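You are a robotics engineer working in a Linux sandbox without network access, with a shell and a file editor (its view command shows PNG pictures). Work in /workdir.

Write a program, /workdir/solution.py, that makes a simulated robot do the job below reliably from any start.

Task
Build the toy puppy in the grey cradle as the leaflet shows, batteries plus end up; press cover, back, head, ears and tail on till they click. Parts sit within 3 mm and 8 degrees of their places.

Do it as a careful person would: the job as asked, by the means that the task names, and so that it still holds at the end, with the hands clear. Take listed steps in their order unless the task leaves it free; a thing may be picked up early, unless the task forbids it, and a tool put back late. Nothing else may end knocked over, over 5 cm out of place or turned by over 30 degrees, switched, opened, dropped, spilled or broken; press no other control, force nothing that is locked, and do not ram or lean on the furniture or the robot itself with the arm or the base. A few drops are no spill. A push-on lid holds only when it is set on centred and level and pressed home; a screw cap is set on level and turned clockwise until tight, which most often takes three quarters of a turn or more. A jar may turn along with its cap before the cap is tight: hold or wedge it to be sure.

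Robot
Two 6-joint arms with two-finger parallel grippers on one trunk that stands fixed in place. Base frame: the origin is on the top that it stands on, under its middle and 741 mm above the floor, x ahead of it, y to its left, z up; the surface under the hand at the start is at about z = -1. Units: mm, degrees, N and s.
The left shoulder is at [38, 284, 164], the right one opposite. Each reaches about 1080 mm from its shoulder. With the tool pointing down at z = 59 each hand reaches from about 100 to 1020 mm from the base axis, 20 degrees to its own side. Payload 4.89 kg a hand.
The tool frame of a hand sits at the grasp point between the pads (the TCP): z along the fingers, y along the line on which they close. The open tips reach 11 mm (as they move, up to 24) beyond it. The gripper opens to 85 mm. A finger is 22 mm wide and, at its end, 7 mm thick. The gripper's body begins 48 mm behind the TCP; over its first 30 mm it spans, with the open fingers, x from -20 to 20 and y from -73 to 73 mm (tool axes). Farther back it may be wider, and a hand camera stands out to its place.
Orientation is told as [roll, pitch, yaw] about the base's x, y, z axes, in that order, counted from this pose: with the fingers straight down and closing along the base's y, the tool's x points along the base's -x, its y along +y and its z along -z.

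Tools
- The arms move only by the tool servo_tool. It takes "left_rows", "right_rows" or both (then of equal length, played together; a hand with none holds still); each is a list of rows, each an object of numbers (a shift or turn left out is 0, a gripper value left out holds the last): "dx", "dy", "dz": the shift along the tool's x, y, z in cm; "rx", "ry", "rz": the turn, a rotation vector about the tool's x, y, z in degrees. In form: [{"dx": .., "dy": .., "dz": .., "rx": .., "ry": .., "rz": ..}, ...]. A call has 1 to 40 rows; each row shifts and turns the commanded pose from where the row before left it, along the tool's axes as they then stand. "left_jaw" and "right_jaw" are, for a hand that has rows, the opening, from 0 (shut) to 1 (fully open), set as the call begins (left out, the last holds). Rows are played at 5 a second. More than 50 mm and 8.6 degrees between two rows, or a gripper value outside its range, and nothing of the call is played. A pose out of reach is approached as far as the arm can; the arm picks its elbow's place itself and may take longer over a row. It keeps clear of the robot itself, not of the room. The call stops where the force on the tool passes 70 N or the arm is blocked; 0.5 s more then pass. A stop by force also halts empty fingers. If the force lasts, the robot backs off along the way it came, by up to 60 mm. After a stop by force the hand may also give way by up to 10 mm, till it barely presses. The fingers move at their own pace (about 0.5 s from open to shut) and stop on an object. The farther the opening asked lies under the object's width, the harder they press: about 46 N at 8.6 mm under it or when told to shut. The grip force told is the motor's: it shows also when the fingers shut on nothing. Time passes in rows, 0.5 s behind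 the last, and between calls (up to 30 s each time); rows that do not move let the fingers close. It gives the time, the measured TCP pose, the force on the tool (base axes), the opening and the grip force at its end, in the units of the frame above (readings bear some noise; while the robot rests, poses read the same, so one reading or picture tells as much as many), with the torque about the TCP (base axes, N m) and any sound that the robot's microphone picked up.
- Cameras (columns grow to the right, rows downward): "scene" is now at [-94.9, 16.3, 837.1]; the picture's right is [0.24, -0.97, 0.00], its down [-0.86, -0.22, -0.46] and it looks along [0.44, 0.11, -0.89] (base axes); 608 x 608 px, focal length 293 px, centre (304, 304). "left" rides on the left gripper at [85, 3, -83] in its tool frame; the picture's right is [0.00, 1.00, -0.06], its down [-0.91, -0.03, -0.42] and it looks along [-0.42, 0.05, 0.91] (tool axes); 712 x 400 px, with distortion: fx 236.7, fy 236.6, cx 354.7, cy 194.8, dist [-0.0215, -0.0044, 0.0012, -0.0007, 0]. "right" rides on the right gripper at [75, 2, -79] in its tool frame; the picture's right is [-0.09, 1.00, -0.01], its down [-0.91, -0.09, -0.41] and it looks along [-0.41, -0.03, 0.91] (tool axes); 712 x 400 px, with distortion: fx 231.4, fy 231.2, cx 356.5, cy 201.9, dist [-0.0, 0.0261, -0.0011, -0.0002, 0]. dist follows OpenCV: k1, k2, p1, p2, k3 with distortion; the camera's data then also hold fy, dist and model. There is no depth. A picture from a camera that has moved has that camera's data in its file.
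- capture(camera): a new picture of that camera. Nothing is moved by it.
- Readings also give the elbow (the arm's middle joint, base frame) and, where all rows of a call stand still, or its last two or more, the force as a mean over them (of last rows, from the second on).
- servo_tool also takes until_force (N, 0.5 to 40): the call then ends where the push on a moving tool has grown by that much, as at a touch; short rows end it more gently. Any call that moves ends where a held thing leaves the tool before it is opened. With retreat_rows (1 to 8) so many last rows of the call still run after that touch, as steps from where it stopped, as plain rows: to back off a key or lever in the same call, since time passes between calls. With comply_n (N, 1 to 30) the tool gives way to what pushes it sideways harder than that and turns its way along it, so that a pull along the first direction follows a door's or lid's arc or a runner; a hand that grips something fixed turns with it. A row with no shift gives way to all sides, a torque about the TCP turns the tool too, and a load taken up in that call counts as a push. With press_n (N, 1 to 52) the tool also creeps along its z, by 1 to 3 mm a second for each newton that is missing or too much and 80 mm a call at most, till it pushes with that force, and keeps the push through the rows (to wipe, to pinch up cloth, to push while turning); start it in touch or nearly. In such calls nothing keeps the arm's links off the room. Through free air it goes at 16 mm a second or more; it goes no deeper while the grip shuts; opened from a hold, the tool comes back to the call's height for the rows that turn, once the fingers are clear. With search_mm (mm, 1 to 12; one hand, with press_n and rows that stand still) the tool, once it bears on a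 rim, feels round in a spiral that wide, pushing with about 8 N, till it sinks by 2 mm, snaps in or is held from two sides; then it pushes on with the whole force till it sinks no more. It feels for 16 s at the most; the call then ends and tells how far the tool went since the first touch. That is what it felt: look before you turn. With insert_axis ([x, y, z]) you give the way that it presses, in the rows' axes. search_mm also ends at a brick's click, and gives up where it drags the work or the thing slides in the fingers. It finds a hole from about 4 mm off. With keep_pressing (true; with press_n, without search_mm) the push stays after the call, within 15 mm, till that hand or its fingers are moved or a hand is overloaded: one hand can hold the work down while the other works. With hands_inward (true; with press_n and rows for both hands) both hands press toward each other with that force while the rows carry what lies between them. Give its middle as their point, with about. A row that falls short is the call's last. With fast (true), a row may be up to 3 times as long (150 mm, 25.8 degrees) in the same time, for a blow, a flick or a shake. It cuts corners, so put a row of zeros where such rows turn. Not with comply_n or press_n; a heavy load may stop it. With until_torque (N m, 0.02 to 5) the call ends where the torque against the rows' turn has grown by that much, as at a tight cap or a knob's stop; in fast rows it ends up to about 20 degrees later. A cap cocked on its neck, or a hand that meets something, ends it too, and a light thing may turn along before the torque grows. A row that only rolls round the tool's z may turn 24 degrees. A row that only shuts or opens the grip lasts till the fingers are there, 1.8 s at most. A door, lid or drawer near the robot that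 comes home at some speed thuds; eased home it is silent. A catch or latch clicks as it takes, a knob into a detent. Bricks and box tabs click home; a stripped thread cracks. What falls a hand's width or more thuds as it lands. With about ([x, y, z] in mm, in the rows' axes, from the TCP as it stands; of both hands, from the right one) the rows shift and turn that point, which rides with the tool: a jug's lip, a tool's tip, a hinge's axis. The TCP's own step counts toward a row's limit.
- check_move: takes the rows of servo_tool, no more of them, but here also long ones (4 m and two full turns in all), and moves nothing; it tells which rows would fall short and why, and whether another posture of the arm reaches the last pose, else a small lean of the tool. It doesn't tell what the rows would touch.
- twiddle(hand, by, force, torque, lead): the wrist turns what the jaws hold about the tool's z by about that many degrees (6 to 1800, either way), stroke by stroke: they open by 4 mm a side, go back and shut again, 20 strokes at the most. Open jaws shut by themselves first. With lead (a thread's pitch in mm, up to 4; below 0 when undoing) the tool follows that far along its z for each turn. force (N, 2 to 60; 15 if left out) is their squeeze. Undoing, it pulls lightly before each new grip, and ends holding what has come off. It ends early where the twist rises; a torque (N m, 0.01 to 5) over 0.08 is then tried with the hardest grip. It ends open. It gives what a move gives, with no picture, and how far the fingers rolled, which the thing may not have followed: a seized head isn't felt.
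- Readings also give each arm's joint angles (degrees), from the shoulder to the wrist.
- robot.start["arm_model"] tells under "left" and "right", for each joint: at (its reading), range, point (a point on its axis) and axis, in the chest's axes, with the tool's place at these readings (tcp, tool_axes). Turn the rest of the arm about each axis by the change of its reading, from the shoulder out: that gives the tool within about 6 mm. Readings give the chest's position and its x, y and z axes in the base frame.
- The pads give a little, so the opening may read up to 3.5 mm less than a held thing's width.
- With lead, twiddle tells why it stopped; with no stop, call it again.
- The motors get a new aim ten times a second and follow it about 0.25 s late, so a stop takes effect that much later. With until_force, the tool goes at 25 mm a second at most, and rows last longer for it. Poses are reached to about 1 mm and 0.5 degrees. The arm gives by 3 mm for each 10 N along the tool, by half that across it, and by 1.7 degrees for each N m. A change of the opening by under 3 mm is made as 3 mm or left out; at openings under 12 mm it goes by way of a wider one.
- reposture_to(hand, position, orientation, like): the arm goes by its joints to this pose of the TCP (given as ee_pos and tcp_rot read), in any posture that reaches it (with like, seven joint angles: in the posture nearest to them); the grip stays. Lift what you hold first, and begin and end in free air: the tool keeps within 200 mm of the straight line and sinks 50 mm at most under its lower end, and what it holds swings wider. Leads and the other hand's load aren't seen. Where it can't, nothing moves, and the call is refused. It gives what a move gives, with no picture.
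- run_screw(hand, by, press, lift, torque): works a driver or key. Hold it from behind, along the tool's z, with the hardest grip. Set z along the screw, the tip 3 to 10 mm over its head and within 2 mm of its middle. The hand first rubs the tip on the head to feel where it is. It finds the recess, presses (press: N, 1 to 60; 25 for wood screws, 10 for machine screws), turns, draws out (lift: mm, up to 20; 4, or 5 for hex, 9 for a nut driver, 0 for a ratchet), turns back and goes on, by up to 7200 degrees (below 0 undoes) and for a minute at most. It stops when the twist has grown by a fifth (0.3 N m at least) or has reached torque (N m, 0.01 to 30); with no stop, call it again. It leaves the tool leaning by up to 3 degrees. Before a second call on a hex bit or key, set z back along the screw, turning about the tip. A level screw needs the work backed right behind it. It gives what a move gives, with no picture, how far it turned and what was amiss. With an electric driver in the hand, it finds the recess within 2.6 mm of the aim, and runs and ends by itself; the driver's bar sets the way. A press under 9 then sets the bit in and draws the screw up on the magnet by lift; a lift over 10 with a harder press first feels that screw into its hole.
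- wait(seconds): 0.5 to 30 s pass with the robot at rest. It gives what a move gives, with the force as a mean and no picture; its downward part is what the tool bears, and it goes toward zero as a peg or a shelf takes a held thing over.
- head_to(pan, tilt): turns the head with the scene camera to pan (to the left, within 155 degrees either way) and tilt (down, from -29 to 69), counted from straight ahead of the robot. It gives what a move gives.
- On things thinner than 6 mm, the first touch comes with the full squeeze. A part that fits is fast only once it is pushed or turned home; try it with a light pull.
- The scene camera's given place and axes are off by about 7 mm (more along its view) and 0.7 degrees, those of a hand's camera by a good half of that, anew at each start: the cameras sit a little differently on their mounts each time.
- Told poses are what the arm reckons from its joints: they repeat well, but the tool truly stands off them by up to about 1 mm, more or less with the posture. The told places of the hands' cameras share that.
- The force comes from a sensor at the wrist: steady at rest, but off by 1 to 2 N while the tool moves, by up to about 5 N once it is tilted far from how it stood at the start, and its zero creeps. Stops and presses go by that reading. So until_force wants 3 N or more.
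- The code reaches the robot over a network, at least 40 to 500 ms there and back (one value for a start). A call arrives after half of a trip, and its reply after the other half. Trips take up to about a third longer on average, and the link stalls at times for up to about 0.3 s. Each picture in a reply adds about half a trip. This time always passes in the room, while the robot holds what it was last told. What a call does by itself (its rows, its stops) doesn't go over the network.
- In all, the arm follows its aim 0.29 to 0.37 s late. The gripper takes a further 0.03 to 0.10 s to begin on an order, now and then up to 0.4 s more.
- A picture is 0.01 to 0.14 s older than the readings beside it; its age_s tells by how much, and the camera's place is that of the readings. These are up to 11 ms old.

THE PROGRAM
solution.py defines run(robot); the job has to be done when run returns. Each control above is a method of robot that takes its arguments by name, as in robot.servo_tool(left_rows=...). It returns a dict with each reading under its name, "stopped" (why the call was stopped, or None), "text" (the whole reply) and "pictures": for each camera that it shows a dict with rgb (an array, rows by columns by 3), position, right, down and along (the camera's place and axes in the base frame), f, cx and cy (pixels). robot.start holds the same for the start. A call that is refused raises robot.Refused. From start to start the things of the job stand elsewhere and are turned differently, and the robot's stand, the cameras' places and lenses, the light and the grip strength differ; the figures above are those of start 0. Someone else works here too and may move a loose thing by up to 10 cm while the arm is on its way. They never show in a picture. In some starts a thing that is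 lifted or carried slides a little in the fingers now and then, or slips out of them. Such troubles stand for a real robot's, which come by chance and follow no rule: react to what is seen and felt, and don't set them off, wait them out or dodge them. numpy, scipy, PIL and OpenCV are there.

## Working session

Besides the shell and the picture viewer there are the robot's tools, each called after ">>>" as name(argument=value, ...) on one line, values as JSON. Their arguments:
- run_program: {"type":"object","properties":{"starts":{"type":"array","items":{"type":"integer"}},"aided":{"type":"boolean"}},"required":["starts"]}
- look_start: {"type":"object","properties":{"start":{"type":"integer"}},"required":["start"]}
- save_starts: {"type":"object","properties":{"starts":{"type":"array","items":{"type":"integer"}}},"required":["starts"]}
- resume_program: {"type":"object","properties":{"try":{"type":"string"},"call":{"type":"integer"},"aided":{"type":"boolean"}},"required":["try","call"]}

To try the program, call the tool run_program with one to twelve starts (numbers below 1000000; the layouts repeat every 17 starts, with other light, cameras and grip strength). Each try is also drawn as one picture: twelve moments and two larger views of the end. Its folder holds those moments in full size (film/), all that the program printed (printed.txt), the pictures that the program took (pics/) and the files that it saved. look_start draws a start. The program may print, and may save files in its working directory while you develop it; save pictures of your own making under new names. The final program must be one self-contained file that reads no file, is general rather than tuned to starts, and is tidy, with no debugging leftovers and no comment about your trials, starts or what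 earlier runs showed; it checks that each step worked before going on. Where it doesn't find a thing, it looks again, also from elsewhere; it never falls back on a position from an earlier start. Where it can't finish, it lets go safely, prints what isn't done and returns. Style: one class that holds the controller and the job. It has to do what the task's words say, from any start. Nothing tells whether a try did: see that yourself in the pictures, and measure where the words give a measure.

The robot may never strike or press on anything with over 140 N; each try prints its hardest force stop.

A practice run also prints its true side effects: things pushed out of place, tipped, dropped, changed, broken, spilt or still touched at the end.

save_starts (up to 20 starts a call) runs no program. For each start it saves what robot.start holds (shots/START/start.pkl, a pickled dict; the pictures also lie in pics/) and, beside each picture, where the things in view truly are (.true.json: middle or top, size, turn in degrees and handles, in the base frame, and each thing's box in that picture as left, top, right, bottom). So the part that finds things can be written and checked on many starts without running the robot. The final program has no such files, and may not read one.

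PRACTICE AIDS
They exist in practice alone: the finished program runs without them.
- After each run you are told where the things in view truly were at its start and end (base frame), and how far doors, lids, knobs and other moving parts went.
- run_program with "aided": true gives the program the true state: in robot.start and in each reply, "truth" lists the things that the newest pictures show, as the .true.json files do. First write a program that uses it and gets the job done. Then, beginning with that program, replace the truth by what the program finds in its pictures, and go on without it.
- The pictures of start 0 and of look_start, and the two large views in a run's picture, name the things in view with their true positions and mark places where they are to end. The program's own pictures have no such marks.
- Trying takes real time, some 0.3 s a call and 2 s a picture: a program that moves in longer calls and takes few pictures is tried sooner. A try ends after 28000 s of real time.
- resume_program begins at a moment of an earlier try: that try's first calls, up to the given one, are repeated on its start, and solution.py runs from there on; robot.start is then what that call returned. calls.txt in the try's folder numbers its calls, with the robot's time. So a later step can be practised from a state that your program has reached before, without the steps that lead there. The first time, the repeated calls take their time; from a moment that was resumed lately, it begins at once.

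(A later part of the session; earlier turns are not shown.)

```bash
cd /workdir && cat dev/src/n_seeing.py dev/src/o_planning.py
```

```text
    # ---- finding and measuring parts

    def screens(self, view, thing):
        """What may hide a thing in a view."""
        sight = np.linspace(middle_of(thing), view.pose[:3, 3], 12)
        near = [screen for screen in self.things(thing) + ([self.held.part] if self.held else [])
                if screen is not thing and norm(sight - middle_of(screen), axis=1).min()
                < norm(thing.mesh.half) + norm(screen.mesh.half)]
        hand = other(view.hand)
        if self.held and self.held.hand == hand:
            near.append(Record(mesh=make_mesh(gripper_solids(self.opening(hand))), pose=self.tool(hand)))
        return near

    def measure(self, views, part, spread, pivot=None, anchors=(), reaches=(6, 4, 3, 2)):
        """Fits a part to the views, moving it about the pivot; the anchors tie the views to the puppy.

        Gives its pose, how well edges and colours match, and the slack: how the puppy is displaced,
        by its play in the cradle and by the error of the first view's arm.
        """
        centre = shift(*middle_of(part))
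        pivot = centre if pivot is None else pivot
        hub = shift(*middle_of(anchors[-1])) if anchors else centre
        pairs = list(itertools.product([part, *anchors], range(len(views))))

        def unpack(x):
            errors = [about(centre, six) for six in x[12:].reshape(-1, 6)]
            return about(pivot, x) @ part.pose, errors, [error @ about(hub, x[6:]) for error in errors]

        def seen(x):
            pose, errors, slacks = unpack(x)
            if self.held and self.held.part is part:
                pose = inv(slacks[0]) @ pose
            return [inv(views[i].pose) @ (errors if thing is self.cradle else slacks)[i]
                    @ (pose if thing is part else thing.pose) for thing, i in pairs]

        items = [(views[i], thing.mesh, self.screens(views[i], thing)) for thing, i in pairs]
        play, error = PLAY * (len(anchors) > 1), ARM_ERROR * (len(anchors) > 0)
        fit = fit_edges(items, seen, [*spread, *play, *np.tile(error, len(views))], reaches)
        pose, _, slacks = unpack(fit.x)
        own = fit.weights[fit.items < len(views)]
        skin = np.concatenate([likeness(*surface_tones(*item, at))
                               for item, at in zip(items[:len(views)], seen(fit.x))])
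        edges, colours = own.sum() / (len(own) + 5), skin.sum() / (len(skin) + 2)
        return Record(pose=pose, slack=slacks[0], x=fit.x[:6], edges=edges, colours=colours,
                      match=edges * np.sqrt(colours) / KINDS[part.kind].match,
                      evidence=(own - 0.2).sum() * np.sqrt(colours),
                      exposed=min(len(own), len(skin)) > 25)

    def anchors(self, part):
        """The cradle and the part of the puppy that is to take the given one."""
        base = next(step.base for step in LEAFLET if step.name == part.kind)
        return [self.cradle] + [thing for thing in self.built if thing.kind == base]

    def leeway(self, part, sideways, upward, tilt, yaw):
        featureless = KINDS[part.kind].period == ROUND and upright(part.pose)
        return [sideways, sideways, upward, tilt, tilt, 0 if featureless else yaw]

    def floor(self, points):
        """The height of the table, a tray or the cradle's plate under the points."""
        plates = [(tray.pose, tray.half, 4) for tray in self.trays]
        plates += [(self.cradle.pose, self.cradle.mesh.half[:2], 7)] if self.cradle else []
        return self.table + sum(height * (abs(carry(inv(pose), points)[..., :2]) < half).all(-1)
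                                for pose, half, height in plates)

    def free_places(self, centre, reach, step):
        """Points of the floor round a centre where nothing stands."""
        steps = np.arange(-reach, reach + 1, step)
        places = carry(centre, np.stack(np.meshgrid(steps, steps, [0.0]), -1).reshape(-1, 3))
        places = places[KDTree(self.furniture[:, :2]).query(places[:, :2])[0] > 25]
        places[:, 2] = self.floor(places)
        obstacles = self.obstacles()
        raised = obstacles[obstacles[:, 2] > self.table + RIM + 0.5]
        return places[KDTree(raised[:, :2]).query(places[:, :2])[0] > 3]

    def candidates(self, views, name, centre, reach, most, attitudes=(np.eye(4),)):
        """Fitted guesses at where a part of that name lies."""
        mesh, found = self.meshes[name], []
        places = self.free_places(centre, reach, 4.5 if mesh.half[0] > 30 else 3)
        for rest in attitudes if len(places) else ():
            for pose in guess_poses(views, mesh, rest, places, turns_of(name, mesh, rest), most):
                part = Record(kind=name, mesh=mesh, pose=pose)
                fits = [self.measure(views, part, self.leeway(part, 3, 0.3, 0, 30), reaches=(6, 4, 3, 3, 2))]
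                if len(attitudes) > 1:
                    askew = self.measure(views, part, self.leeway(part, 3, 3, 8, 30), reaches=(8, 6, 4, 3, 3, 2))
                    corners = carry(askew.pose, mesh.corners)
                    fits += [askew] * bool(-4.5 < (corners[:, 2] - self.floor(corners)).min() < 8)
                part.fit = favourite(fits, 1.12)
                part.pose = part.fit.pose
                found.append(part)
        return [part for part in found if not self.clashes(part)]

    def clashes(self, part):
        """Whether a part would lie inside a known thing."""
        gaps = KDTree(self.obstacles(part)).query(carry(part.pose, part.mesh.cloud))[0]
        return np.mean(gaps < 4) > 0.25

    def find(self, views, wanted, centre, reach, least=PLAUSIBLE, fallen=False):
        """Adds those of the wanted parts that show in the views to the known ones."""
        wanted = sorted(wanted, key=lambda name: (name == 'cover', -norm(self.meshes[name].half).round()))
        for _, alike in itertools.groupby(wanted, lambda name: name.split()[-1]):
            alike, found = list(alike), []
            for name in sorted(set(alike)):
                attitudes = rests(name, self.meshes[name])[:None if fallen else 1]
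                found += self.candidates(views, name, centre, reach, 2 + len(alike), attitudes)
            for part in sorted(found, key=lambda part: -part.fit.evidence * (1 + 0.1 * upright(part.pose))):
                if part.kind in alike and part.fit.match > least and not self.clashes(part):
                    alike.remove(part.kind)
                    self.loose.append(part)

    def missing(self):
        names = [step.name for step in LEAFLET]
        for part in self.loose + self.built + ([self.held.part] if self.held else []):
            names.remove(part.kind)
        return names

    def forget(self, part):
        self.loose = [thing for thing in self.loose if thing is not part]
        self.built = [thing for thing in self.built if thing is not part]

    def take_stock(self):
        """Finds the kit: the big parts lie in one tray and the small ones in the other."""
        big = [name for name in self.missing() if self.meshes[name].half[0] > 30]
        views = [self.look_round(carry(tray.pose, (0, 0, 28))) for tray in self.trays]
        backs = [max((part.fit.match for part in self.candidates(seen, 'back', tray.pose, tray.half.max(), 2)), default=0)
                 for seen, tray in zip(views, self.trays)]
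        for i, (seen, tray) in enumerate(zip(views, self.trays)):
            wanted = [name for name in self.missing() if (name in big) == (i == np.argmax(backs))]
            self.find(seen, wanted, tray.pose, tray.half.max())
            self.trays[i] = fit_tray(tray, seen, self.things())
        for tray in self.trays:
            if self.missing():
                self.survey(tray.pose[:3, 3])

    def survey(self, spot, least=CONVINCING):
        """Looks round a spot, forgets the parts that have left it and finds the missing ones that lie there."""
        views = self.look_round(np.array([*spot[:2], self.table + 28]))
        if len(views) < 2:
            return
        for part in self.loose + [part for part in self.built if not self.locked(part)]:
            if norm((middle_of(part) - spot)[:2]) < 170:
                fit = self.measure(views, part, self.leeway(part, 2, 0.3, 0.3, 8))
                if fit.exposed and fit.match < PLAUSIBLE:
                    self.forget(part)
        self.find(views, self.missing(), shift(*spot), 135, least, fallen=True)

    def search(self, name):
        """Looks for a missing part all over the table, first in the trays, then outward from the last trouble."""
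        spots = [np.array([x, self.cradle.pose[1, 3] / 2 + y, 0]) for x in (170, 410) for y in range(-480, 481, 240)]
        spots = [spot for group in ([tray.pose[:3, 3] for tray in self.trays], spots)
                 for spot in sorted(group, key=lambda spot: norm(spot - self.spot))]
        for spot, least in [(spot, CONVINCING) for spot in spots] + [(self.spot, PLAUSIBLE)]:
            self.survey(spot, least)
            if any(part.kind == name for part in self.loose):
                return
        raise LookupError(f'the {name} was not found')

    # ---- choosing grips

    def holds(self, part, choices):
        """The ways to hold a part as it lies, each with the tool's pose in the part's frame."""
        for grip in choices:
            x, y, z = (part.pose @ grip.axes)[2, :3]
            width, point = self.scale * grip.width, self.scale * grip.point
            for tilt, aside in itertools.product(TILTS, (0, 4, -4, 7, -7)) if abs(y) < 0.5 else ():
                tool = (shift(*point) @ grip.axes @ turn(y=np.degrees(np.arctan2(x, z)) + tilt) @ DOWN
                        @ shift(aside, 0, grip.depth - tip_reach(width)))
                if self.off_floor(part.pose @ tool, width):
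                    cost = grip.penalty + abs(tilt) / 12 + aside ** 2 / 25 + 8 * abs(y)
                    yield Record(tool=tool, point=point, width=width, cost=cost + self.misgiving(part.pose @ tool))

    def off_floor(self, tool, width, lean=66):
        """Whether a hand leans no more than that and stays above the floor."""
        return (-tool[2, 2] > np.cos(np.radians(lean))
                and box_bottom(tool, hand_boxes(width, width)) > self.floor(tool[:3, 3]) + 0.5)

    def elbow_room(self, hand, tool, rise, beside):
        """The least gap of an arm on its way straight down to a pose."""
        return min(self.arm_gap(hand, shift(z=z) @ tool, beside) for z in (0, rise / 2, rise))

    def shaft_room(self, tool, width, play, obstacles):
        """The room round a hand that comes straight down to a pose and there closes its play."""
        return min(self.room(shift(z=z) @ tool, hand_boxes(width + play, width), obstacles) for z in (0, 22))

    def first_fit(self, hand, hold, targets, obstacles):
        """Among groups of poses, the handiest at which a part held in that way can be let go, and the room there."""
        for group in targets:
            for target in sorted(group, key=lambda target: (target @ hold.tool)[0, 0]):
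                tool = target @ hold.tool
                if (self.off_floor(tool, hold.width) and self.elbow_room(hand, tool, 90, rest_pose(other(hand))) > 6
                        and (room := self.shaft_room(tool, hold.width, 7, obstacles)) > 1):
                    return target, room
        return None, 0

    def pick_cost(self, hand, part, hold, obstacles):
        """How awkward it is to pick a part up in that way, and whether the other arm is to be stowed for it."""
        tool, besides = part.pose @ hold.tool, (rest_pose(other(hand)), stow_poses(other(hand))[-1])
        if (widest := self.elbow_room(hand, tool, 115, besides[1])) < 6:
            return np.inf, False
        room = self.shaft_room(tool, hold.width, 5, obstacles)
        if room < 1 or not fits_round(hold, part):
            return np.inf, False
        stow = bool(self.elbow_room(hand, tool, 115, besides[0]) < 6)
        gap = min(load_gap(hand, shift(z=z) @ tool, part.mesh, inv(hold.tool), besides[stow]) for z in (60, 115))
        shortfalls = np.maximum(0, [8 - room, 3 - room, -gap, 12 - widest])
        return 5 * stow + shortfalls @ [0.6, 3, 0.7, 0.5], stow

    def plan(self, part, choices, targets):
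        """The best hand and hold for taking a part to one of the target poses, or None."""
        obstacles, best = self.obstacles(part), Record(cost=np.inf)
        holds = [hold for hold in self.holds(part, choices) if self.off_floor(targets[0][0] @ hold.tool, hold.width)]
        options = [(hold.cost + np.exp(-side * part.pose[1, 3] / 125), hand, hold)
                   for hold in holds for hand, side in HANDS.items()]
        for cost, hand, hold in sorted(options, key=lambda option: option[0]):
            if cost >= best.cost:
                break
            trouble, stow = self.pick_cost(hand, part, hold, obstacles)
            if cost + trouble < best.cost:
                target, room = self.first_fit(hand, hold, targets, obstacles)
                cost += trouble + 3 * max(0, 2 - room)
                if room and cost < best.cost:
                    best = Record(cost=cost, part=part, hand=hand, hold=hold, stow=stow, target=target)
        if best.cost == np.inf:
            return None
        pick, width = part.pose @ best.hold.tool, best.hold.width
        best.opening = width + next((play for play in (18, 12, 7)
                                     if self.shaft_room(pick, width, 1.4 * play, obstacles) > 1), 5)
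        return best

    def misgiving(self, tool):
        """A penalty for grips like those that have failed."""
        return sum(5 * np.exp(-norm((tool - failed)[:3, 3]) / 12 - norm(rotation_vector(inv(tool) @ failed)) / 35)
                   for failed in self.failed_grips)

    def spare_places(self, part, rest, shunned=()):
        """Groups of poses with room all round at which a part can be set down in the given attitude."""
        obstacles = self.obstacles(part)
        around, above = clearance_map(obstacles), clearance_map(obstacles[obstacles[:, 2] > self.table + 35])
        places = TABLE[::5, ::5].reshape(-1, 3).copy()
        from_base = np.hypot(places[:, 0] - 60, abs(places[:, 1]) - 420)
        kept = (places[:, 0] > 160) & (places[:, 0] < self.cradle.pose[0, 3] + 150) & (abs(places[:, 1]) < 450)
        places, from_base = places[kept & (from_base > 260)], from_base[kept & (from_base > 260)]
        places[:, 2] = self.floor(places)
        poses = [turn(z=yaw) @ standing(part.mesh, rest) for yaw in range(0, 360, 30)]
        gaps = np.array([read_map(around, places[:, None] + carry(pose, part.mesh.bulk[::7])).min(1) for pose in poses])
        merit = (3 * np.minimum(gaps, 25).max(0) + np.minimum(gaps, 25).mean(0) + np.minimum(from_base, 340) / 2
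                 + np.minimum(read_map(above, places[None])[0], 110)
                 - norm(places - part.pose[:3, 3], axis=1) / 20 - 1000 * (gaps.max(0) < 6))
        for thing in shunned:
            merit -= 500 * (norm(places - middle_of(thing), axis=1) < 100 + thing.mesh.half[0])
        for _ in range(4):
            i = merit.argmax()
            merit[norm(places - places[i], axis=1) < 70] = -np.inf
            yield [shift(*places[i]) @ pose for pose, gap in zip(poses, gaps[:, i])
                   if gap >= np.clip(0.7 * gaps[:, i].max(), 6, 18)]

    def turning_holds(self, part, attitudes):
        """The holds by which a part can be turned from the way it lies into one of the attitudes."""
        sort, middle = KINDS[part.kind], middle_of(part)
        poses = [shift(*middle[:2], self.floor(middle)) @ standing(part.mesh, rest) for rest in attitudes]
        return [hold for hold in self.holds(part, sort.grips + sort.spare)
                if any(self.off_floor(pose @ hold.tool, hold.width, 47) for pose in poses) and fits_round(hold, part)]

    def plan_aside(self, part, rest, onward=(), shunned=()):
        """A plan for setting a part down in an attitude, such that it can be turned on into an onward one."""
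        sort, targets = KINDS[part.kind], list(self.spare_places(part, rest, shunned))
        if onward and targets[0]:
            moved, obstacles = Record(kind=part.kind, mesh=part.mesh, pose=targets[0][0]), self.obstacles(part)
            holds = self.turning_holds(moved, onward[:1]) or self.turning_holds(moved, onward)
            targets = [[moved.pose for moved.pose in group
                        if any(self.pick_cost(hand, moved, hold, obstacles)[0] < 12 for hold in holds for hand in HANDS)]
                       for group in targets]
        targets = list(filter(None, targets))
        return self.plan(part, sort.grips + sort.spare, targets) if targets else None

    def preparations(self, part):
        """Moves that may make a part fit to be gripped: to right it, move it, turn it over or move others."""
        attitudes = rests(part.kind, part.mesh)
        now = np.argmax([rest[2, :3] @ part.pose[2, :3] for rest in attitudes])
        moves = [(part, attitudes[i], attitudes[:min(i, 1)]) for i in range(now)]
        moves.insert(1 if self.turning_holds(part, attitudes[:1]) else now, (part, attitudes[now], attitudes[:now], [part]))
        near = KDTree(carry(part.pose, part.mesh.cloud))
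        gaps = [near.query(carry(thing.pose, thing.mesh.cloud))[0].min() for thing in self.loose]
        return moves + [(self.loose[i], np.eye(4), (), [part]) for i in np.argsort(gaps)[1:] if gaps[i] < 70]

    def plan_step(self, step):
        """A plan for a step, or else for a move that will make it possible; and which of the two it is."""
        parts = [part for part in self.loose if part.kind == step.name]
        plans = [self.plan(part, KINDS[step.name].grips, [self.seats(step)]) for part in parts if upright(part.pose)]
        if any(plans):
            return min(filter(None, plans), key=lambda plan: plan.cost), True
        for move in itertools.chain.from_iterable(map(self.preparations, parts)):
            if plan := self.plan_aside(*move):
                return plan, False
        self.spot = middle_of(parts[0])
        self.forget(parts[0])
        raise RuntimeError('there is no way to grip it')

    def clear_above(self, tool, boxes):
        """The lowest pose straight above a pose at which the boxes are clear of everything."""
        obstacles = self.obstacles()
        while self.room(tool, boxes, obstacles) < 20:
            tool = shift(z=5) @ tool
        return tool

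    def seats(self, step):
        """The poses, alike to the eye, in which a part sits where the leaflet shows it."""
        base = next(thing for thing in [self.cradle, *self.built] if thing.kind == step.base)
        return [base.pose @ shift(*self.scale * step.place) @ turn(z=yaw)
                for yaw in range(0, 360, KINDS[step.name].period)]

    def watch(self, hand, part):
        """A picture in which a free hand sees as much as it can of a part that the other hand holds."""
        point, obstacles, options = carry(part.pose, part.mesh.middle * [1, 1, 0.5]), self.obstacles(), []
        holder = self.tool(other(hand))
        own = unit(point - (holder @ self.mount[other(hand)])[:3, 3])
        skin = carry(part.pose, part.mesh.cloud[::len(part.mesh.cloud) // 100])
        for azimuth, elevation in itertools.product(range(0, 360, 15), (30, 45, 60)):
            for distance in (170, 200, 240, 290):
                tool = viewpoint(point, distance, azimuth, elevation)
                if (all(self.arm_gap(hand, tool, shift(z=z) @ holder) > 12 for z in (0, -50, 40))
                        and self.room(tool, self.own_boxes(hand), obstacles) > 20):
                    view = Record(hand=hand, pose=tool @ self.mount[hand], mount=self.mount[hand],
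                                  gripper=self.open_gripper)
                    shown = unhidden(view, carry(inv(view.pose), skin), self.screens(view, part)).mean()
                    apart = norm(np.cross(own, unit(point - view.pose[:3, 3])))
                    options.append((shown * apart * (0.5 + abs(view.pose[:3, 2] @ holder[:3, 1])) / distance, tool))
                    break
        for _, tool in sorted(options, key=lambda option: -option[0])[:8]:
            if self.travel(hand, tool, 76):
                return self.look(hand)
        return None
```

```bash
cd /workdir && cat dev/src/p_job.py dev/dbg.py dev/x1.py
```

```text
    # ---- picking up and setting down

    def confirm(self, view, part, reach):
        """Checks by a new picture that a part is still where it was, and corrects its pose."""
        self.forget(part)
        fit = self.measure([view], part, self.leeway(part, 2, 0, 0, 8))
        rivals = []
        if reach and upright(part.pose) and part.pose[2, 3] < self.table + RIM:
            rivals = self.candidates([view], part.kind, shift(*middle_of(part)), reach, 1)
        if reach or fit.exposed:
            if (fit.match < (PLAUSIBLE if reach else 0.6) or norm(fit.x[:2]) > 3 or abs(fit.x[5]) > 12
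                    or any(rival.fit.match > 1.2 * fit.match and not agree(rival.fit, fit) for rival in rivals)):
                raise RuntimeError('it is no longer where it was')
            part.pose = fit.pose
        self.loose.append(part)

    def confirm_neighbours(self, view, part):
        """Checks by a picture that nothing has been moved round a part, perhaps into the fingers' way."""
        for thing in self.loose:
            if thing is not part and norm(middle_of(thing) - middle_of(part)) < 170:
                fit = self.measure([view], thing, self.leeway(thing, 2, 0, 0, 8))
                if fit.exposed and fit.match < 0.55:
                    self.spot = middle_of(thing)
                    self.forget(thing)
                    raise RuntimeError(f'the {thing.kind} beside it has been moved')

    def pick(self, plan):
        hand, hold, part = plan.hand, plan.hold, plan.part
        self.spot = middle_of(part)
        self.failed_grips.append(part.pose @ hold.tool)
        self.make_way(hand, plan.stow)
        self.go(hand, self.clear_above(part.pose @ hold.tool, self.own_boxes(hand)), 76)
        view = self.look(hand)
        self.confirm(view, part, 60)
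        self.confirm_neighbours(view, part)
        goal = part.pose @ hold.tool
        self.move(hand, shift(z=(self.aim[hand] - goal)[2, 3] - 4) @ goal, opening=plan.opening)
        if not self.move(hand, goal, 5, until_force=5):
            self.forget(part)
            raise RuntimeError('the fingers met something on their way down')
        self.confirm(self.look(hand), part, 0)
        self.play(hand, [self.aim[hand]] * 4, 0)
        self.forget(part)
        if not -6 < self.opening(hand) - hold.width < 3:
            self.move(hand, self.aim[hand], opening=plan.opening)
            raise RuntimeError('the fingers did not close on it as they should')
        self.held = Record(hand=hand, part=part, pose=inv(self.tool(hand)) @ part.pose, hold=hold)
        self.held.pose[1, 3] -= carry(self.held.pose, hold.point)[1]
        if not self.move(hand, shift(z=12) @ self.aim[hand], 5, until_force=20):
            self.let_go(plan.opening)
            raise RuntimeError('it is stuck')
        self.lift(hand)
        self.track_held()

    def measure_held(self, views, pose, slip, anchors=()):
        """Fits the held part to the views, starting from a pose that has slipped between the pads."""
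        part = self.held.part
        pivot = shift(*carry(pose, self.held.hold.point)) @ attitude(views[0].tool)
        part.pose = about(pivot, slip) @ pose
        spread = [1.5, 1, 1.5, 1, 4, 1 if KINDS[part.kind].period == ROUND else 3 * len(views)]
        return self.measure(views, part, spread, pivot, anchors)

    def track_held(self, exactly=False):
        """Sees how the held part lies in the fingers, also with the other camera if asked or in doubt."""
        held, own = self.held, self.look(self.held.hand)
        pose = own.tool @ held.pose
        fits = [self.measure_held([own], pose, slip) for slip in SLIPS]
        held.part.pose, best = pose, favourite(fits, 1.12)
        steady = best is fits[0] and best.match > PLAUSIBLE and norm(best.x[:3]) < 2 and norm(best.x[3:]) < 3
        if steady and not exactly:
            return best
        if not self.stowed and (side := self.watch(other(held.hand), held.part)):
            guesses = [pose] + [fit.pose for fit in distinct(fits)[:0 if steady else 6]]
            best = favourite([self.measure_held([own, side], guess, (-depth, 0, depth, 0, 0, 0), self.anchors(held.part))
                              for guess in guesses for depth in (0, 2.5, -2.5, 5, -5)], 1.05)
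        else:
            best = favourite(fits, 2)
        if best.match < 0.4:
            raise RuntimeError('it does not lie in the fingers as it should')
        held.part.pose, held.pose = best.pose, inv(own.tool) @ best.pose
        return best

    def let_go(self, opening=None):
        """Opens the fingers a little and lifts the hand away; gives the part."""
        held, self.held = self.held, None
        held.part.pose = self.tool(held.hand) @ held.pose
        self.spot = middle_of(held.part)
        self.move(held.hand, self.aim[held.hand], opening=opening or held.hold.width + 7)
        self.loose.append(held.part)
        self.lift(held.hand)
        self.forget(held.part)
        self.move(held.hand, self.aim[held.hand], opening=76)
        return held.part

    def set_down(self, target):
        """Stands the held part at a pose on the table or in a tray."""
        hand = self.held.hand
        self.make_way(hand)
        self.go(hand, self.clear_above(target @ inv(self.held.pose), self.own_boxes(hand)))
        with suppress(RuntimeError):
            self.track_held()
        self.move(hand, shift(z=12) @ target @ inv(self.held.pose), 5, until_force=5)
        self.move(hand, shift(z=-24) @ self.aim[hand], 1.5, until_force=4)
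        self.let_go(self.held.hold.width + 12)

    def set_aside(self):
        """Puts the held part on a free spot, as it is held."""
        held = self.held
        hold = Record(tool=inv(held.pose), width=held.hold.width)
        for rest in rests(held.part.kind, held.part.mesh):
            target, room = self.first_fit(held.hand, hold, self.spare_places(held.part, rest), self.obstacles())
            if room:
                return self.set_down(target)
        raise RuntimeError('there is no place to set it down')

    # ---- putting together

    def press(self, hand, force):
        """Presses straight down."""
        self.play(hand, [self.aim[hand]] * 8, press_n=min(force + self.tare, 52),
                  insert_axis=(-self.aim[hand][2, :3]).tolist())

    def press_till_click(self, hand, lowest):
        """Presses harder and harder until a click is heard or the hand has sunk too far, and eases off."""
        for force in (10, 17, 24, 31, 38, 45, 52):
            if self.snapped or self.tool(hand)[2, 3] < lowest:
                break
            self.press(hand, force)
        self.press(hand, 1)

    def line_up(self, seat, exactly):
        """The tool pose that brings the held part onto its seat, as the cameras see the two."""
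        slack, held = self.track_held(exactly).slack, self.held
        tool = seat @ inv(held.pose)
        if (self.shaft_room(shift(z=2) @ tool, held.hold.width, 3, self.obstacles()) < 0.3
                or self.elbow_room(held.hand, tool, 60, rest_pose(other(held.hand))) < -2):
            raise RuntimeError('it has slid too far in the fingers')
        return slack @ tool

    def touch_down(self, hand, goal):
        """Brings a hand over a pose and lowers it till it touches; gives the height that is left."""
        raised = shift(z=2) @ self.aim[hand]
        over = shift(z=(raised - goal)[2, 3]) @ goal
        self.play(hand, [raised, over, over] + leg_of_path(hand, over, shift(z=-4) @ goal, 2), until_force=5)
        return (self.tool(hand) - goal)[2, 3]

    def feel_for_seat(self, hand, goal, rim):
        """Tries spots farther and farther round the goal, then small turns, until the held part sinks in."""
        tried, pivot = [], goal @ self.held.pose
        for i, yaw in enumerate([0] * 14 + [6, -6]):
            if yaw:
                spot = about(pivot, (0, 0, 0, 0, 0, yaw)) @ min(tried[:14])[2]
            else:
                spot = shift(*carry(turn(z=137.5 * i), (0.55 * np.sqrt(i), 0, 0))) @ goal
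            height = self.touch_down(hand, spot)
            if height < rim:
                return
            tried.append((height + 0.03 * i, i, spot))
        self.touch_down(hand, min(tried)[2])

    def insert(self, goal):
        """Lowers the held part into its seat and presses it home; tells whether it went in."""
        hand, sort = self.held.hand, KINDS[self.held.part.kind]
        rim = self.scale * sort.rim
        entered = max(2.5, rim - 1.5) if sort.crown else 2
        self.tare = max(0.0, float(self.force(hand)[2]))
        self.feel_for_seat(hand, goal, rim)
        for force in (8, 14, 22):
            self.press(hand, force)
            height = (self.tool(hand) - goal)[2, 3]
            if height < entered or (height > rim and not sort.crown):
                break
        inside = self.snapped or height < entered + 1
        if inside and sort.crown:
            self.press_till_click(hand, goal[2, 3] - 2)
        else:
            self.press(hand, 1)
        return inside

    def put(self, step, seat):
        """Puts the held part on its seat and checks that it is there."""
        hand, sort = self.held.hand, KINDS[step.name]
        over = shift(z=self.scale * sort.entry + 4)
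        waiting = over @ seat @ (shift(y=13 * sort.outward) if sort.outward else shift(z=8))
        self.snapped = False
        self.make_way(hand)
        self.go(hand, self.clear_above(waiting @ inv(self.held.pose), self.own_boxes(hand)))
        for _ in range(3):
            self.line_up(seat, False)
            if not self.move(hand, waiting @ inv(self.held.pose), 5, until_force=5):
                self.lift(hand)
                continue
            goal, back = self.line_up(seat, True), self.aim[hand]
            if self.move(hand, over @ goal, 2, until_force=5) and self.insert(goal):
                return self.check_seated(hand, self.let_go(), step, seat)
            self.move(hand, shift(z=(back - self.aim[hand])[2, 3]) @ self.aim[hand], 4)
            self.move(hand, back, 4)
        raise RuntimeError('it did not go into its seat')

    def inspect(self, part, seat):
        """Measures a part on the puppy with both cameras; tells whether it sits on its seat."""
        views, fits = [self.look(hand) for hand in HANDS], []
        for part.pose in seat, shift(z=4) @ seat, shift(z=9) @ seat:
            fits.append(self.measure(views, part, self.leeway(part, 2, 2, 3, 3), anchors=self.anchors(part)))
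        best = favourite(fits, 1.08)
        part.pose, part.fit = best.pose, best
        return (best.match > 0.6 and norm(middle_of(part) - carry(seat, part.mesh.middle)) < 2.7
                and norm(rotation_vector(inv(seat) @ part.pose)) < 7)

    def press_on(self, hand, part):
        """Presses a part home with the tips of the shut fingers."""
        crown, obstacles = carry(part.pose, self.scale * np.array(KINDS[part.kind].crown)), self.obstacles(part)
        tools = [shift(*crown) @ turn(z=heading(part.pose) + yaw) @ DOWN @ shift(z=-tip_reach(0))
                 for yaw in (90, -90, 0, 180)]
        self.make_way(hand)
        for tool in tools:
            if self.elbow_room(hand, tool, 90, None) > 6 and self.shaft_room(tool, 0, 0, obstacles) > 2:
                self.go(hand, self.clear_above(tool, self.own_boxes(hand)), 0)
                self.move(hand, shift(z=-12) @ tool, 3, until_force=5)
                self.press_till_click(hand, tool[2, 3] - 12)
                self.lift(hand)
                self.move(hand, self.aim[hand], opening=76)
                return

    def check_seated(self, hand, part, step, seat):
        """Counts a part as built if it sits on its seat and has clicked where it should."""
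        seated = self.inspect(part, seat)
        if KINDS[part.kind].crown and not self.snapped and part.fit.match > 0.6 and part.pose[2, 2] > 0.99:
            self.loose.append(part)
            self.press_on(hand, part)
            self.forget(part)
        if not (seated or self.snapped):
            if part.fit.match > CONVINCING:
                self.loose.append(part)
            raise RuntimeError('it does not sit on its seat')
        part.step, part.clicked, part.pose = step, self.snapped, part.pose if seated else seat
        self.built.append(part)

    def locked(self, part):
        """Whether a built part is held in place by a click, its own or another part's."""
        holder = {'battery': 'cover', 'collar': 'head'}.get(part.kind, 'back')
        return part.kind == 'belly' or part.clicked or (
            not KINDS[part.kind].crown and any(thing.kind == holder for thing in self.built))

    # ---- the job

    def steps_left(self):
        return [step for step in LEAFLET if not any(part.step is step for part in self.built)]

    def work_on(self, step):
        """Does a step, or else a move that prepares it."""
        if not any(part.kind == step.name for part in self.loose):
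            self.search(step.name)
        plan, direct = self.plan_step(step)
        self.pick(plan)
        if direct:
            self.put(step, plan.target)
        else:
            self.set_down(plan.target)
            self.survey(self.spot)
        self.failed_grips.pop()

    def recover(self):
        """Frees the hands after a trouble and sees how things lie now."""
        for hand in HANDS:
            self.lift(hand)
        if self.held:
            self.set_aside()
        self.survey(self.spot)

    def build(self):
        self.find_furniture()
        self.take_stock()
        attempts, troubled = Counter(), False
        while steps := self.steps_left():
            attempts[id(steps[0])] += 1
            if attempts[id(steps[0])] > ATTEMPTS:
                raise RuntimeError(f'the {steps[0].name} could not be fitted')
            try:
                if troubled:
                    self.recover()
                    troubled = False
                self.work_on(self.steps_left()[0])
            except (RuntimeError, self.robot.Refused) as trouble:
                print(f'{steps[0].name}: {trouble}; trying again')
                troubled = True

    def clear_hands(self):
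        """Lets go of whatever is held and takes both hands away."""
        with suppress(RuntimeError, self.robot.Refused):
            if self.held:
                self.lift(self.held.hand)
                self.set_aside()
        with suppress(RuntimeError, self.robot.Refused):
            if self.held:
                hand = self.held.hand
                self.move(hand, shift(z=self.table - self.aim[hand][2, 3]) @ self.aim[hand], 5, until_force=4)
                self.let_go()
            for hand in HANDS:
                self.lift(hand)
            for hand in HANDS:
                self.make_way(hand)

    def run(self):
        try:
            self.build()
        except Exception as trouble:
            print(f'Stopped: {trouble}')
        self.clear_hands()
        undone = [f'{step.name} not fitted' for step in self.steps_left()]
        undone += [f'{part.kind} not clicked' for part in self.built if KINDS[part.kind].crown and not part.clicked]
        print('Not done: ' + ', '.join(undone) if undone else 'The puppy is built.')


import pickle, time, os, glob, traceback
np.set_printoptions(precision=2, suppress=True, linewidth=200)
LOG = open('log.txt', 'w')
def log(*a):
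    print(*a, file=LOG, flush=True)
def pp(T):
    return '%s %s' % (T[:3, 3].round(1), rotation_vector(T).round(1))
def pt(T):
    l, y = lean_and_yaw(T); return '%s lean %s yaw %.1f' % (T[:3, 3].round(1), l[:2].round(1), y)
class Spy:
    def __init__(s, r): s.r = r; s.start = r.start; s.Refused = r.Refused; s.last = None; s.n = 0
    def __getattr__(s, k):
        def f(**kw):
            s.n += 1; s.last = getattr(s.r, k)(**kw); return s.last
        return f
_fit = fit_edges
class Dbg(PuppyBuilder):
    shots = 0
    def look(s, hand):
        v = PuppyBuilder.look(s, hand); r = s.robot.last; v.name = 's%03d' % s.shots; v.truth = r.get('truth'); s.shots += 1
        p = dict(r['pictures'][hand], truth=r.get('truth'), cam=hand, tools={hand: v.tool, other(hand): s.tool(other(hand))}, jaws={hand: v.opening}, mount=v.mount,
                 things=[(t.kind, t.pose) for t in s.things()], scale=s.scale, held=s.held and (s.held.hand, s.held.part.kind, s.held.pose), table=s.table, trays=s.trays)
        p['rgb'] = cv2.imencode('.png', p['rgb'])[1]; pickle.dump(p, open(v.name + '.pkl', 'wb')); log('   look', v.name, hand, '#%d' % s.robot.n)
        return v
    def play(s, hand, poses, opening=None, **o):
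        ok = PuppyBuilder.play(s, hand, poses, opening, **o); r = s.readings
        ex = {k: v for k, v in r.items() if not k.startswith(('left_', 'right_', 'chest', 'head', 'stopped')) and 'joints allow' not in k and k not in ('text', 'time', 'truth', 'pictures')}
        log('   #%d t%.0f' % (s.robot.n, r['time']), hand[0], len(poses), pt(poses[-1]), 'err', (s.tool(hand) - poses[-1])[:3, 3].round(1), 'F', s.force(hand), 'w', r[hand + '_grip_width'], {k: v for k, v in o.items() if k != 'insert_axis'} or '', '' if ok else 'NOT', (r['stopped'] or '').replace('the force on the tool changed by as much as was asked','FORCE')[:200], ex or '')
        return ok
    def calibrate(s, views, pose, scale):
        global fit_edges
        def f(*a):
            r = _fit(*a); log('calib', len(views), r.weights.mean(), r.x[:19], 'slack', r.x[19:].reshape(-1, 3)[:-2].std(), r.x[-6:], 'doubt', r.doubt[:19]); return r
        fit_edges = f; ok = PuppyBuilder.calibrate(s, views, pose, scale); fit_edges = _fit
        log('scale', s.scale * 170, ok and pp(s.cradle.pose), s.focal)
        return ok
    quiet = False
    def measure(s, views, part, *a, **k):
        f = PuppyBuilder.measure(s, views, part, *a, **k); c = shift(*part.pose[:3, 3])
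        f.text = '%s %s x %s e %.2f c %.2f m %.2f %s' % (part.kind, ','.join(v.name for v in views), f.x.round(1), f.edges, f.colours, f.match, '' if (f.slack == np.eye(4)).all() else 'slack %s' % (inv(c) @ f.slack @ c)[:3, 3].round(1))
        if s.quiet is False: log('   fit', f.text)
        else: s.quiet.append(f)
        return f
    def hush(s, f, *a, **k):
        old, s.quiet = s.quiet, []
        try: return f(s, *a, **k)
        finally: s.fits, s.quiet = s.quiet, old
    def candidates(s, *a, **k):
        r = s.hush(PuppyBuilder.candidates, *a, **k)
        log('   cand', a[1], [(middle_of(p).round().tolist(), round(float(p.pose[2, 2]), 1), round(float(p.fit.match), 2)) for p in sorted(r, key=lambda p: -p.fit.match)[:3]]); return r
    def track_held(s, exactly=False):
        h = s.held; old = h.pose; r = None
        try: r = s.hush(PuppyBuilder.track_held, exactly); return r
        finally:
            n = len(SLIPS); d = (carry(h.pose, h.hold.point) - carry(old, h.hold.point)).round(1), rotation_vector(h.pose @ inv(old)).round(1)
            if exactly and len(s.fits) <= n + 5:
                if r: log('   ' + r.text)
                log('LINE', [round(float(f.match), 2) for f in s.fits[n:] or s.fits[:1]], *d)
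            else: log('TRACK' if h.pose is not old or not r else '   track', h.part.kind, 'first %.2f best %.2f' % (s.fits[0].match, max(f.match for f in s.fits[:n])), 'X' * exactly, 'stereo %.2f %.2f' % (s.fits[n].match, max(f.match for f in s.fits[n:])) if len(s.fits) > n else '', *d)
    def inspect(s, part, seat):
        r = s.hush(PuppyBuilder.inspect, part, seat); c = shift(*part.mesh.middle)
        log('INSPECT', part.kind, r, pp(inv(seat @ c) @ part.pose @ c), [round(float(f.match), 2) for f in s.fits], 'snap' * s.snapped); return r
    def survey(s, spot, *a):
        log('SURVEY', spot.round(), s.missing()); s.hush(PuppyBuilder.survey, spot, *a); log('SURVEYED', s.missing(), [(f.text[:3], round(float(f.match), 2)) for f in s.fits if f.exposed])
    def touch_down(s, hand, goal):
        h = PuppyBuilder.touch_down(s, hand, goal); s.hs.append('touch:%.1f' % h); s.hand = hand; return h
    def insert(s, goal):
        s.goal = goal; s.hs = []
        try: return PuppyBuilder.insert(s, goal)
        finally: log('INSERT', ' '.join(s.hs), (s.tool(s.hand) - goal)[:2, 3].round(1))
    def press_on(s, hand, part):
        s.hs = []; s.save('press_on'); PuppyBuilder.press_on(s, hand, part); log('PRESS_ON', ' '.join(s.hs))
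    def press(s, hand, force, **o):
        s.hand = hand
        if not s.hs: s.hs.append('touch:%.1f' % (s.tool(hand) - s.goal)[2, 3])
        PuppyBuilder.press(s, hand, force); s.hs.append('%s%d(%.0f):%.1f%s' % ('S' * len(o), force, s.force(hand)[2], (s.tool(hand) - s.goal)[2, 3], '*' * ('heard' in s.readings)))
    def save(s, tag):
        d = {k: v for k, v in s.__dict__.items() if k not in ('robot', 'readings', 'fits', 'bearings')}; d['steps'] = [next(i for i, q in enumerate(LEAFLET) if q is p.step) for p in s.built]
        pickle.dump(d, open('state_%d.pk' % s.robot.n, 'wb')); log('STATE', tag, s.robot.n)
    def pick(s, plan):
        log('PLAN #%d t%.0f cpu%.0f' % (s.robot.n, s.readings['time'], time.process_time()), plan.part.kind, pp(plan.part.pose), plan.hand, 'cost %.1f' % plan.cost, pt(plan.hold.tool), 'stow' * plan.stow, 'w %.1f open %.1f' % (plan.hold.width, plan.opening))
        return PuppyBuilder.pick(s, plan)
    def work_on(s, step):
        s.save('work ' + step.name)
        try: return PuppyBuilder.work_on(s, step)
        except Exception as e:
            log('TROUBLE #%d' % s.robot.n, repr(e) if isinstance(e, RuntimeError) else traceback.format_exc()); raise
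    def recover(s):
        s.save('recover')
        try: return PuppyBuilder.recover(s)
        except Exception as e:
            log('TROUBLE in recover #%d' % s.robot.n, repr(e) if isinstance(e, RuntimeError) else traceback.format_exc()); raise
def make(robot, state=None, cls=Dbg):
    if not state: return cls(Spy(robot))
    b = cls.__new__(cls); b.__dict__.update(pickle.load(open(state, 'rb'))); b.robot = Spy(robot); b.readings = robot.start; b.robot.n = int(state.split('_')[-1][:-3])
    b.meshes = make_meshes(b.scale); b.bearings = itertools.cycle((25, -25, 0, 0)); b.tare = 0.0; b.__dict__.setdefault('moved_last', None); b.__dict__.setdefault('cast', dict.fromkeys(HANDS, 0))
    for t in b.things() + ([b.held.part] if b.held else []): t.mesh = b.meshes[t.kind]
    for p, i in zip(b.built, b.steps): p.step = LEAFLET[i]
    cls.find_furniture = cls.take_stock = lambda s: None
    return b
def run(robot):
    make(robot).run()
```

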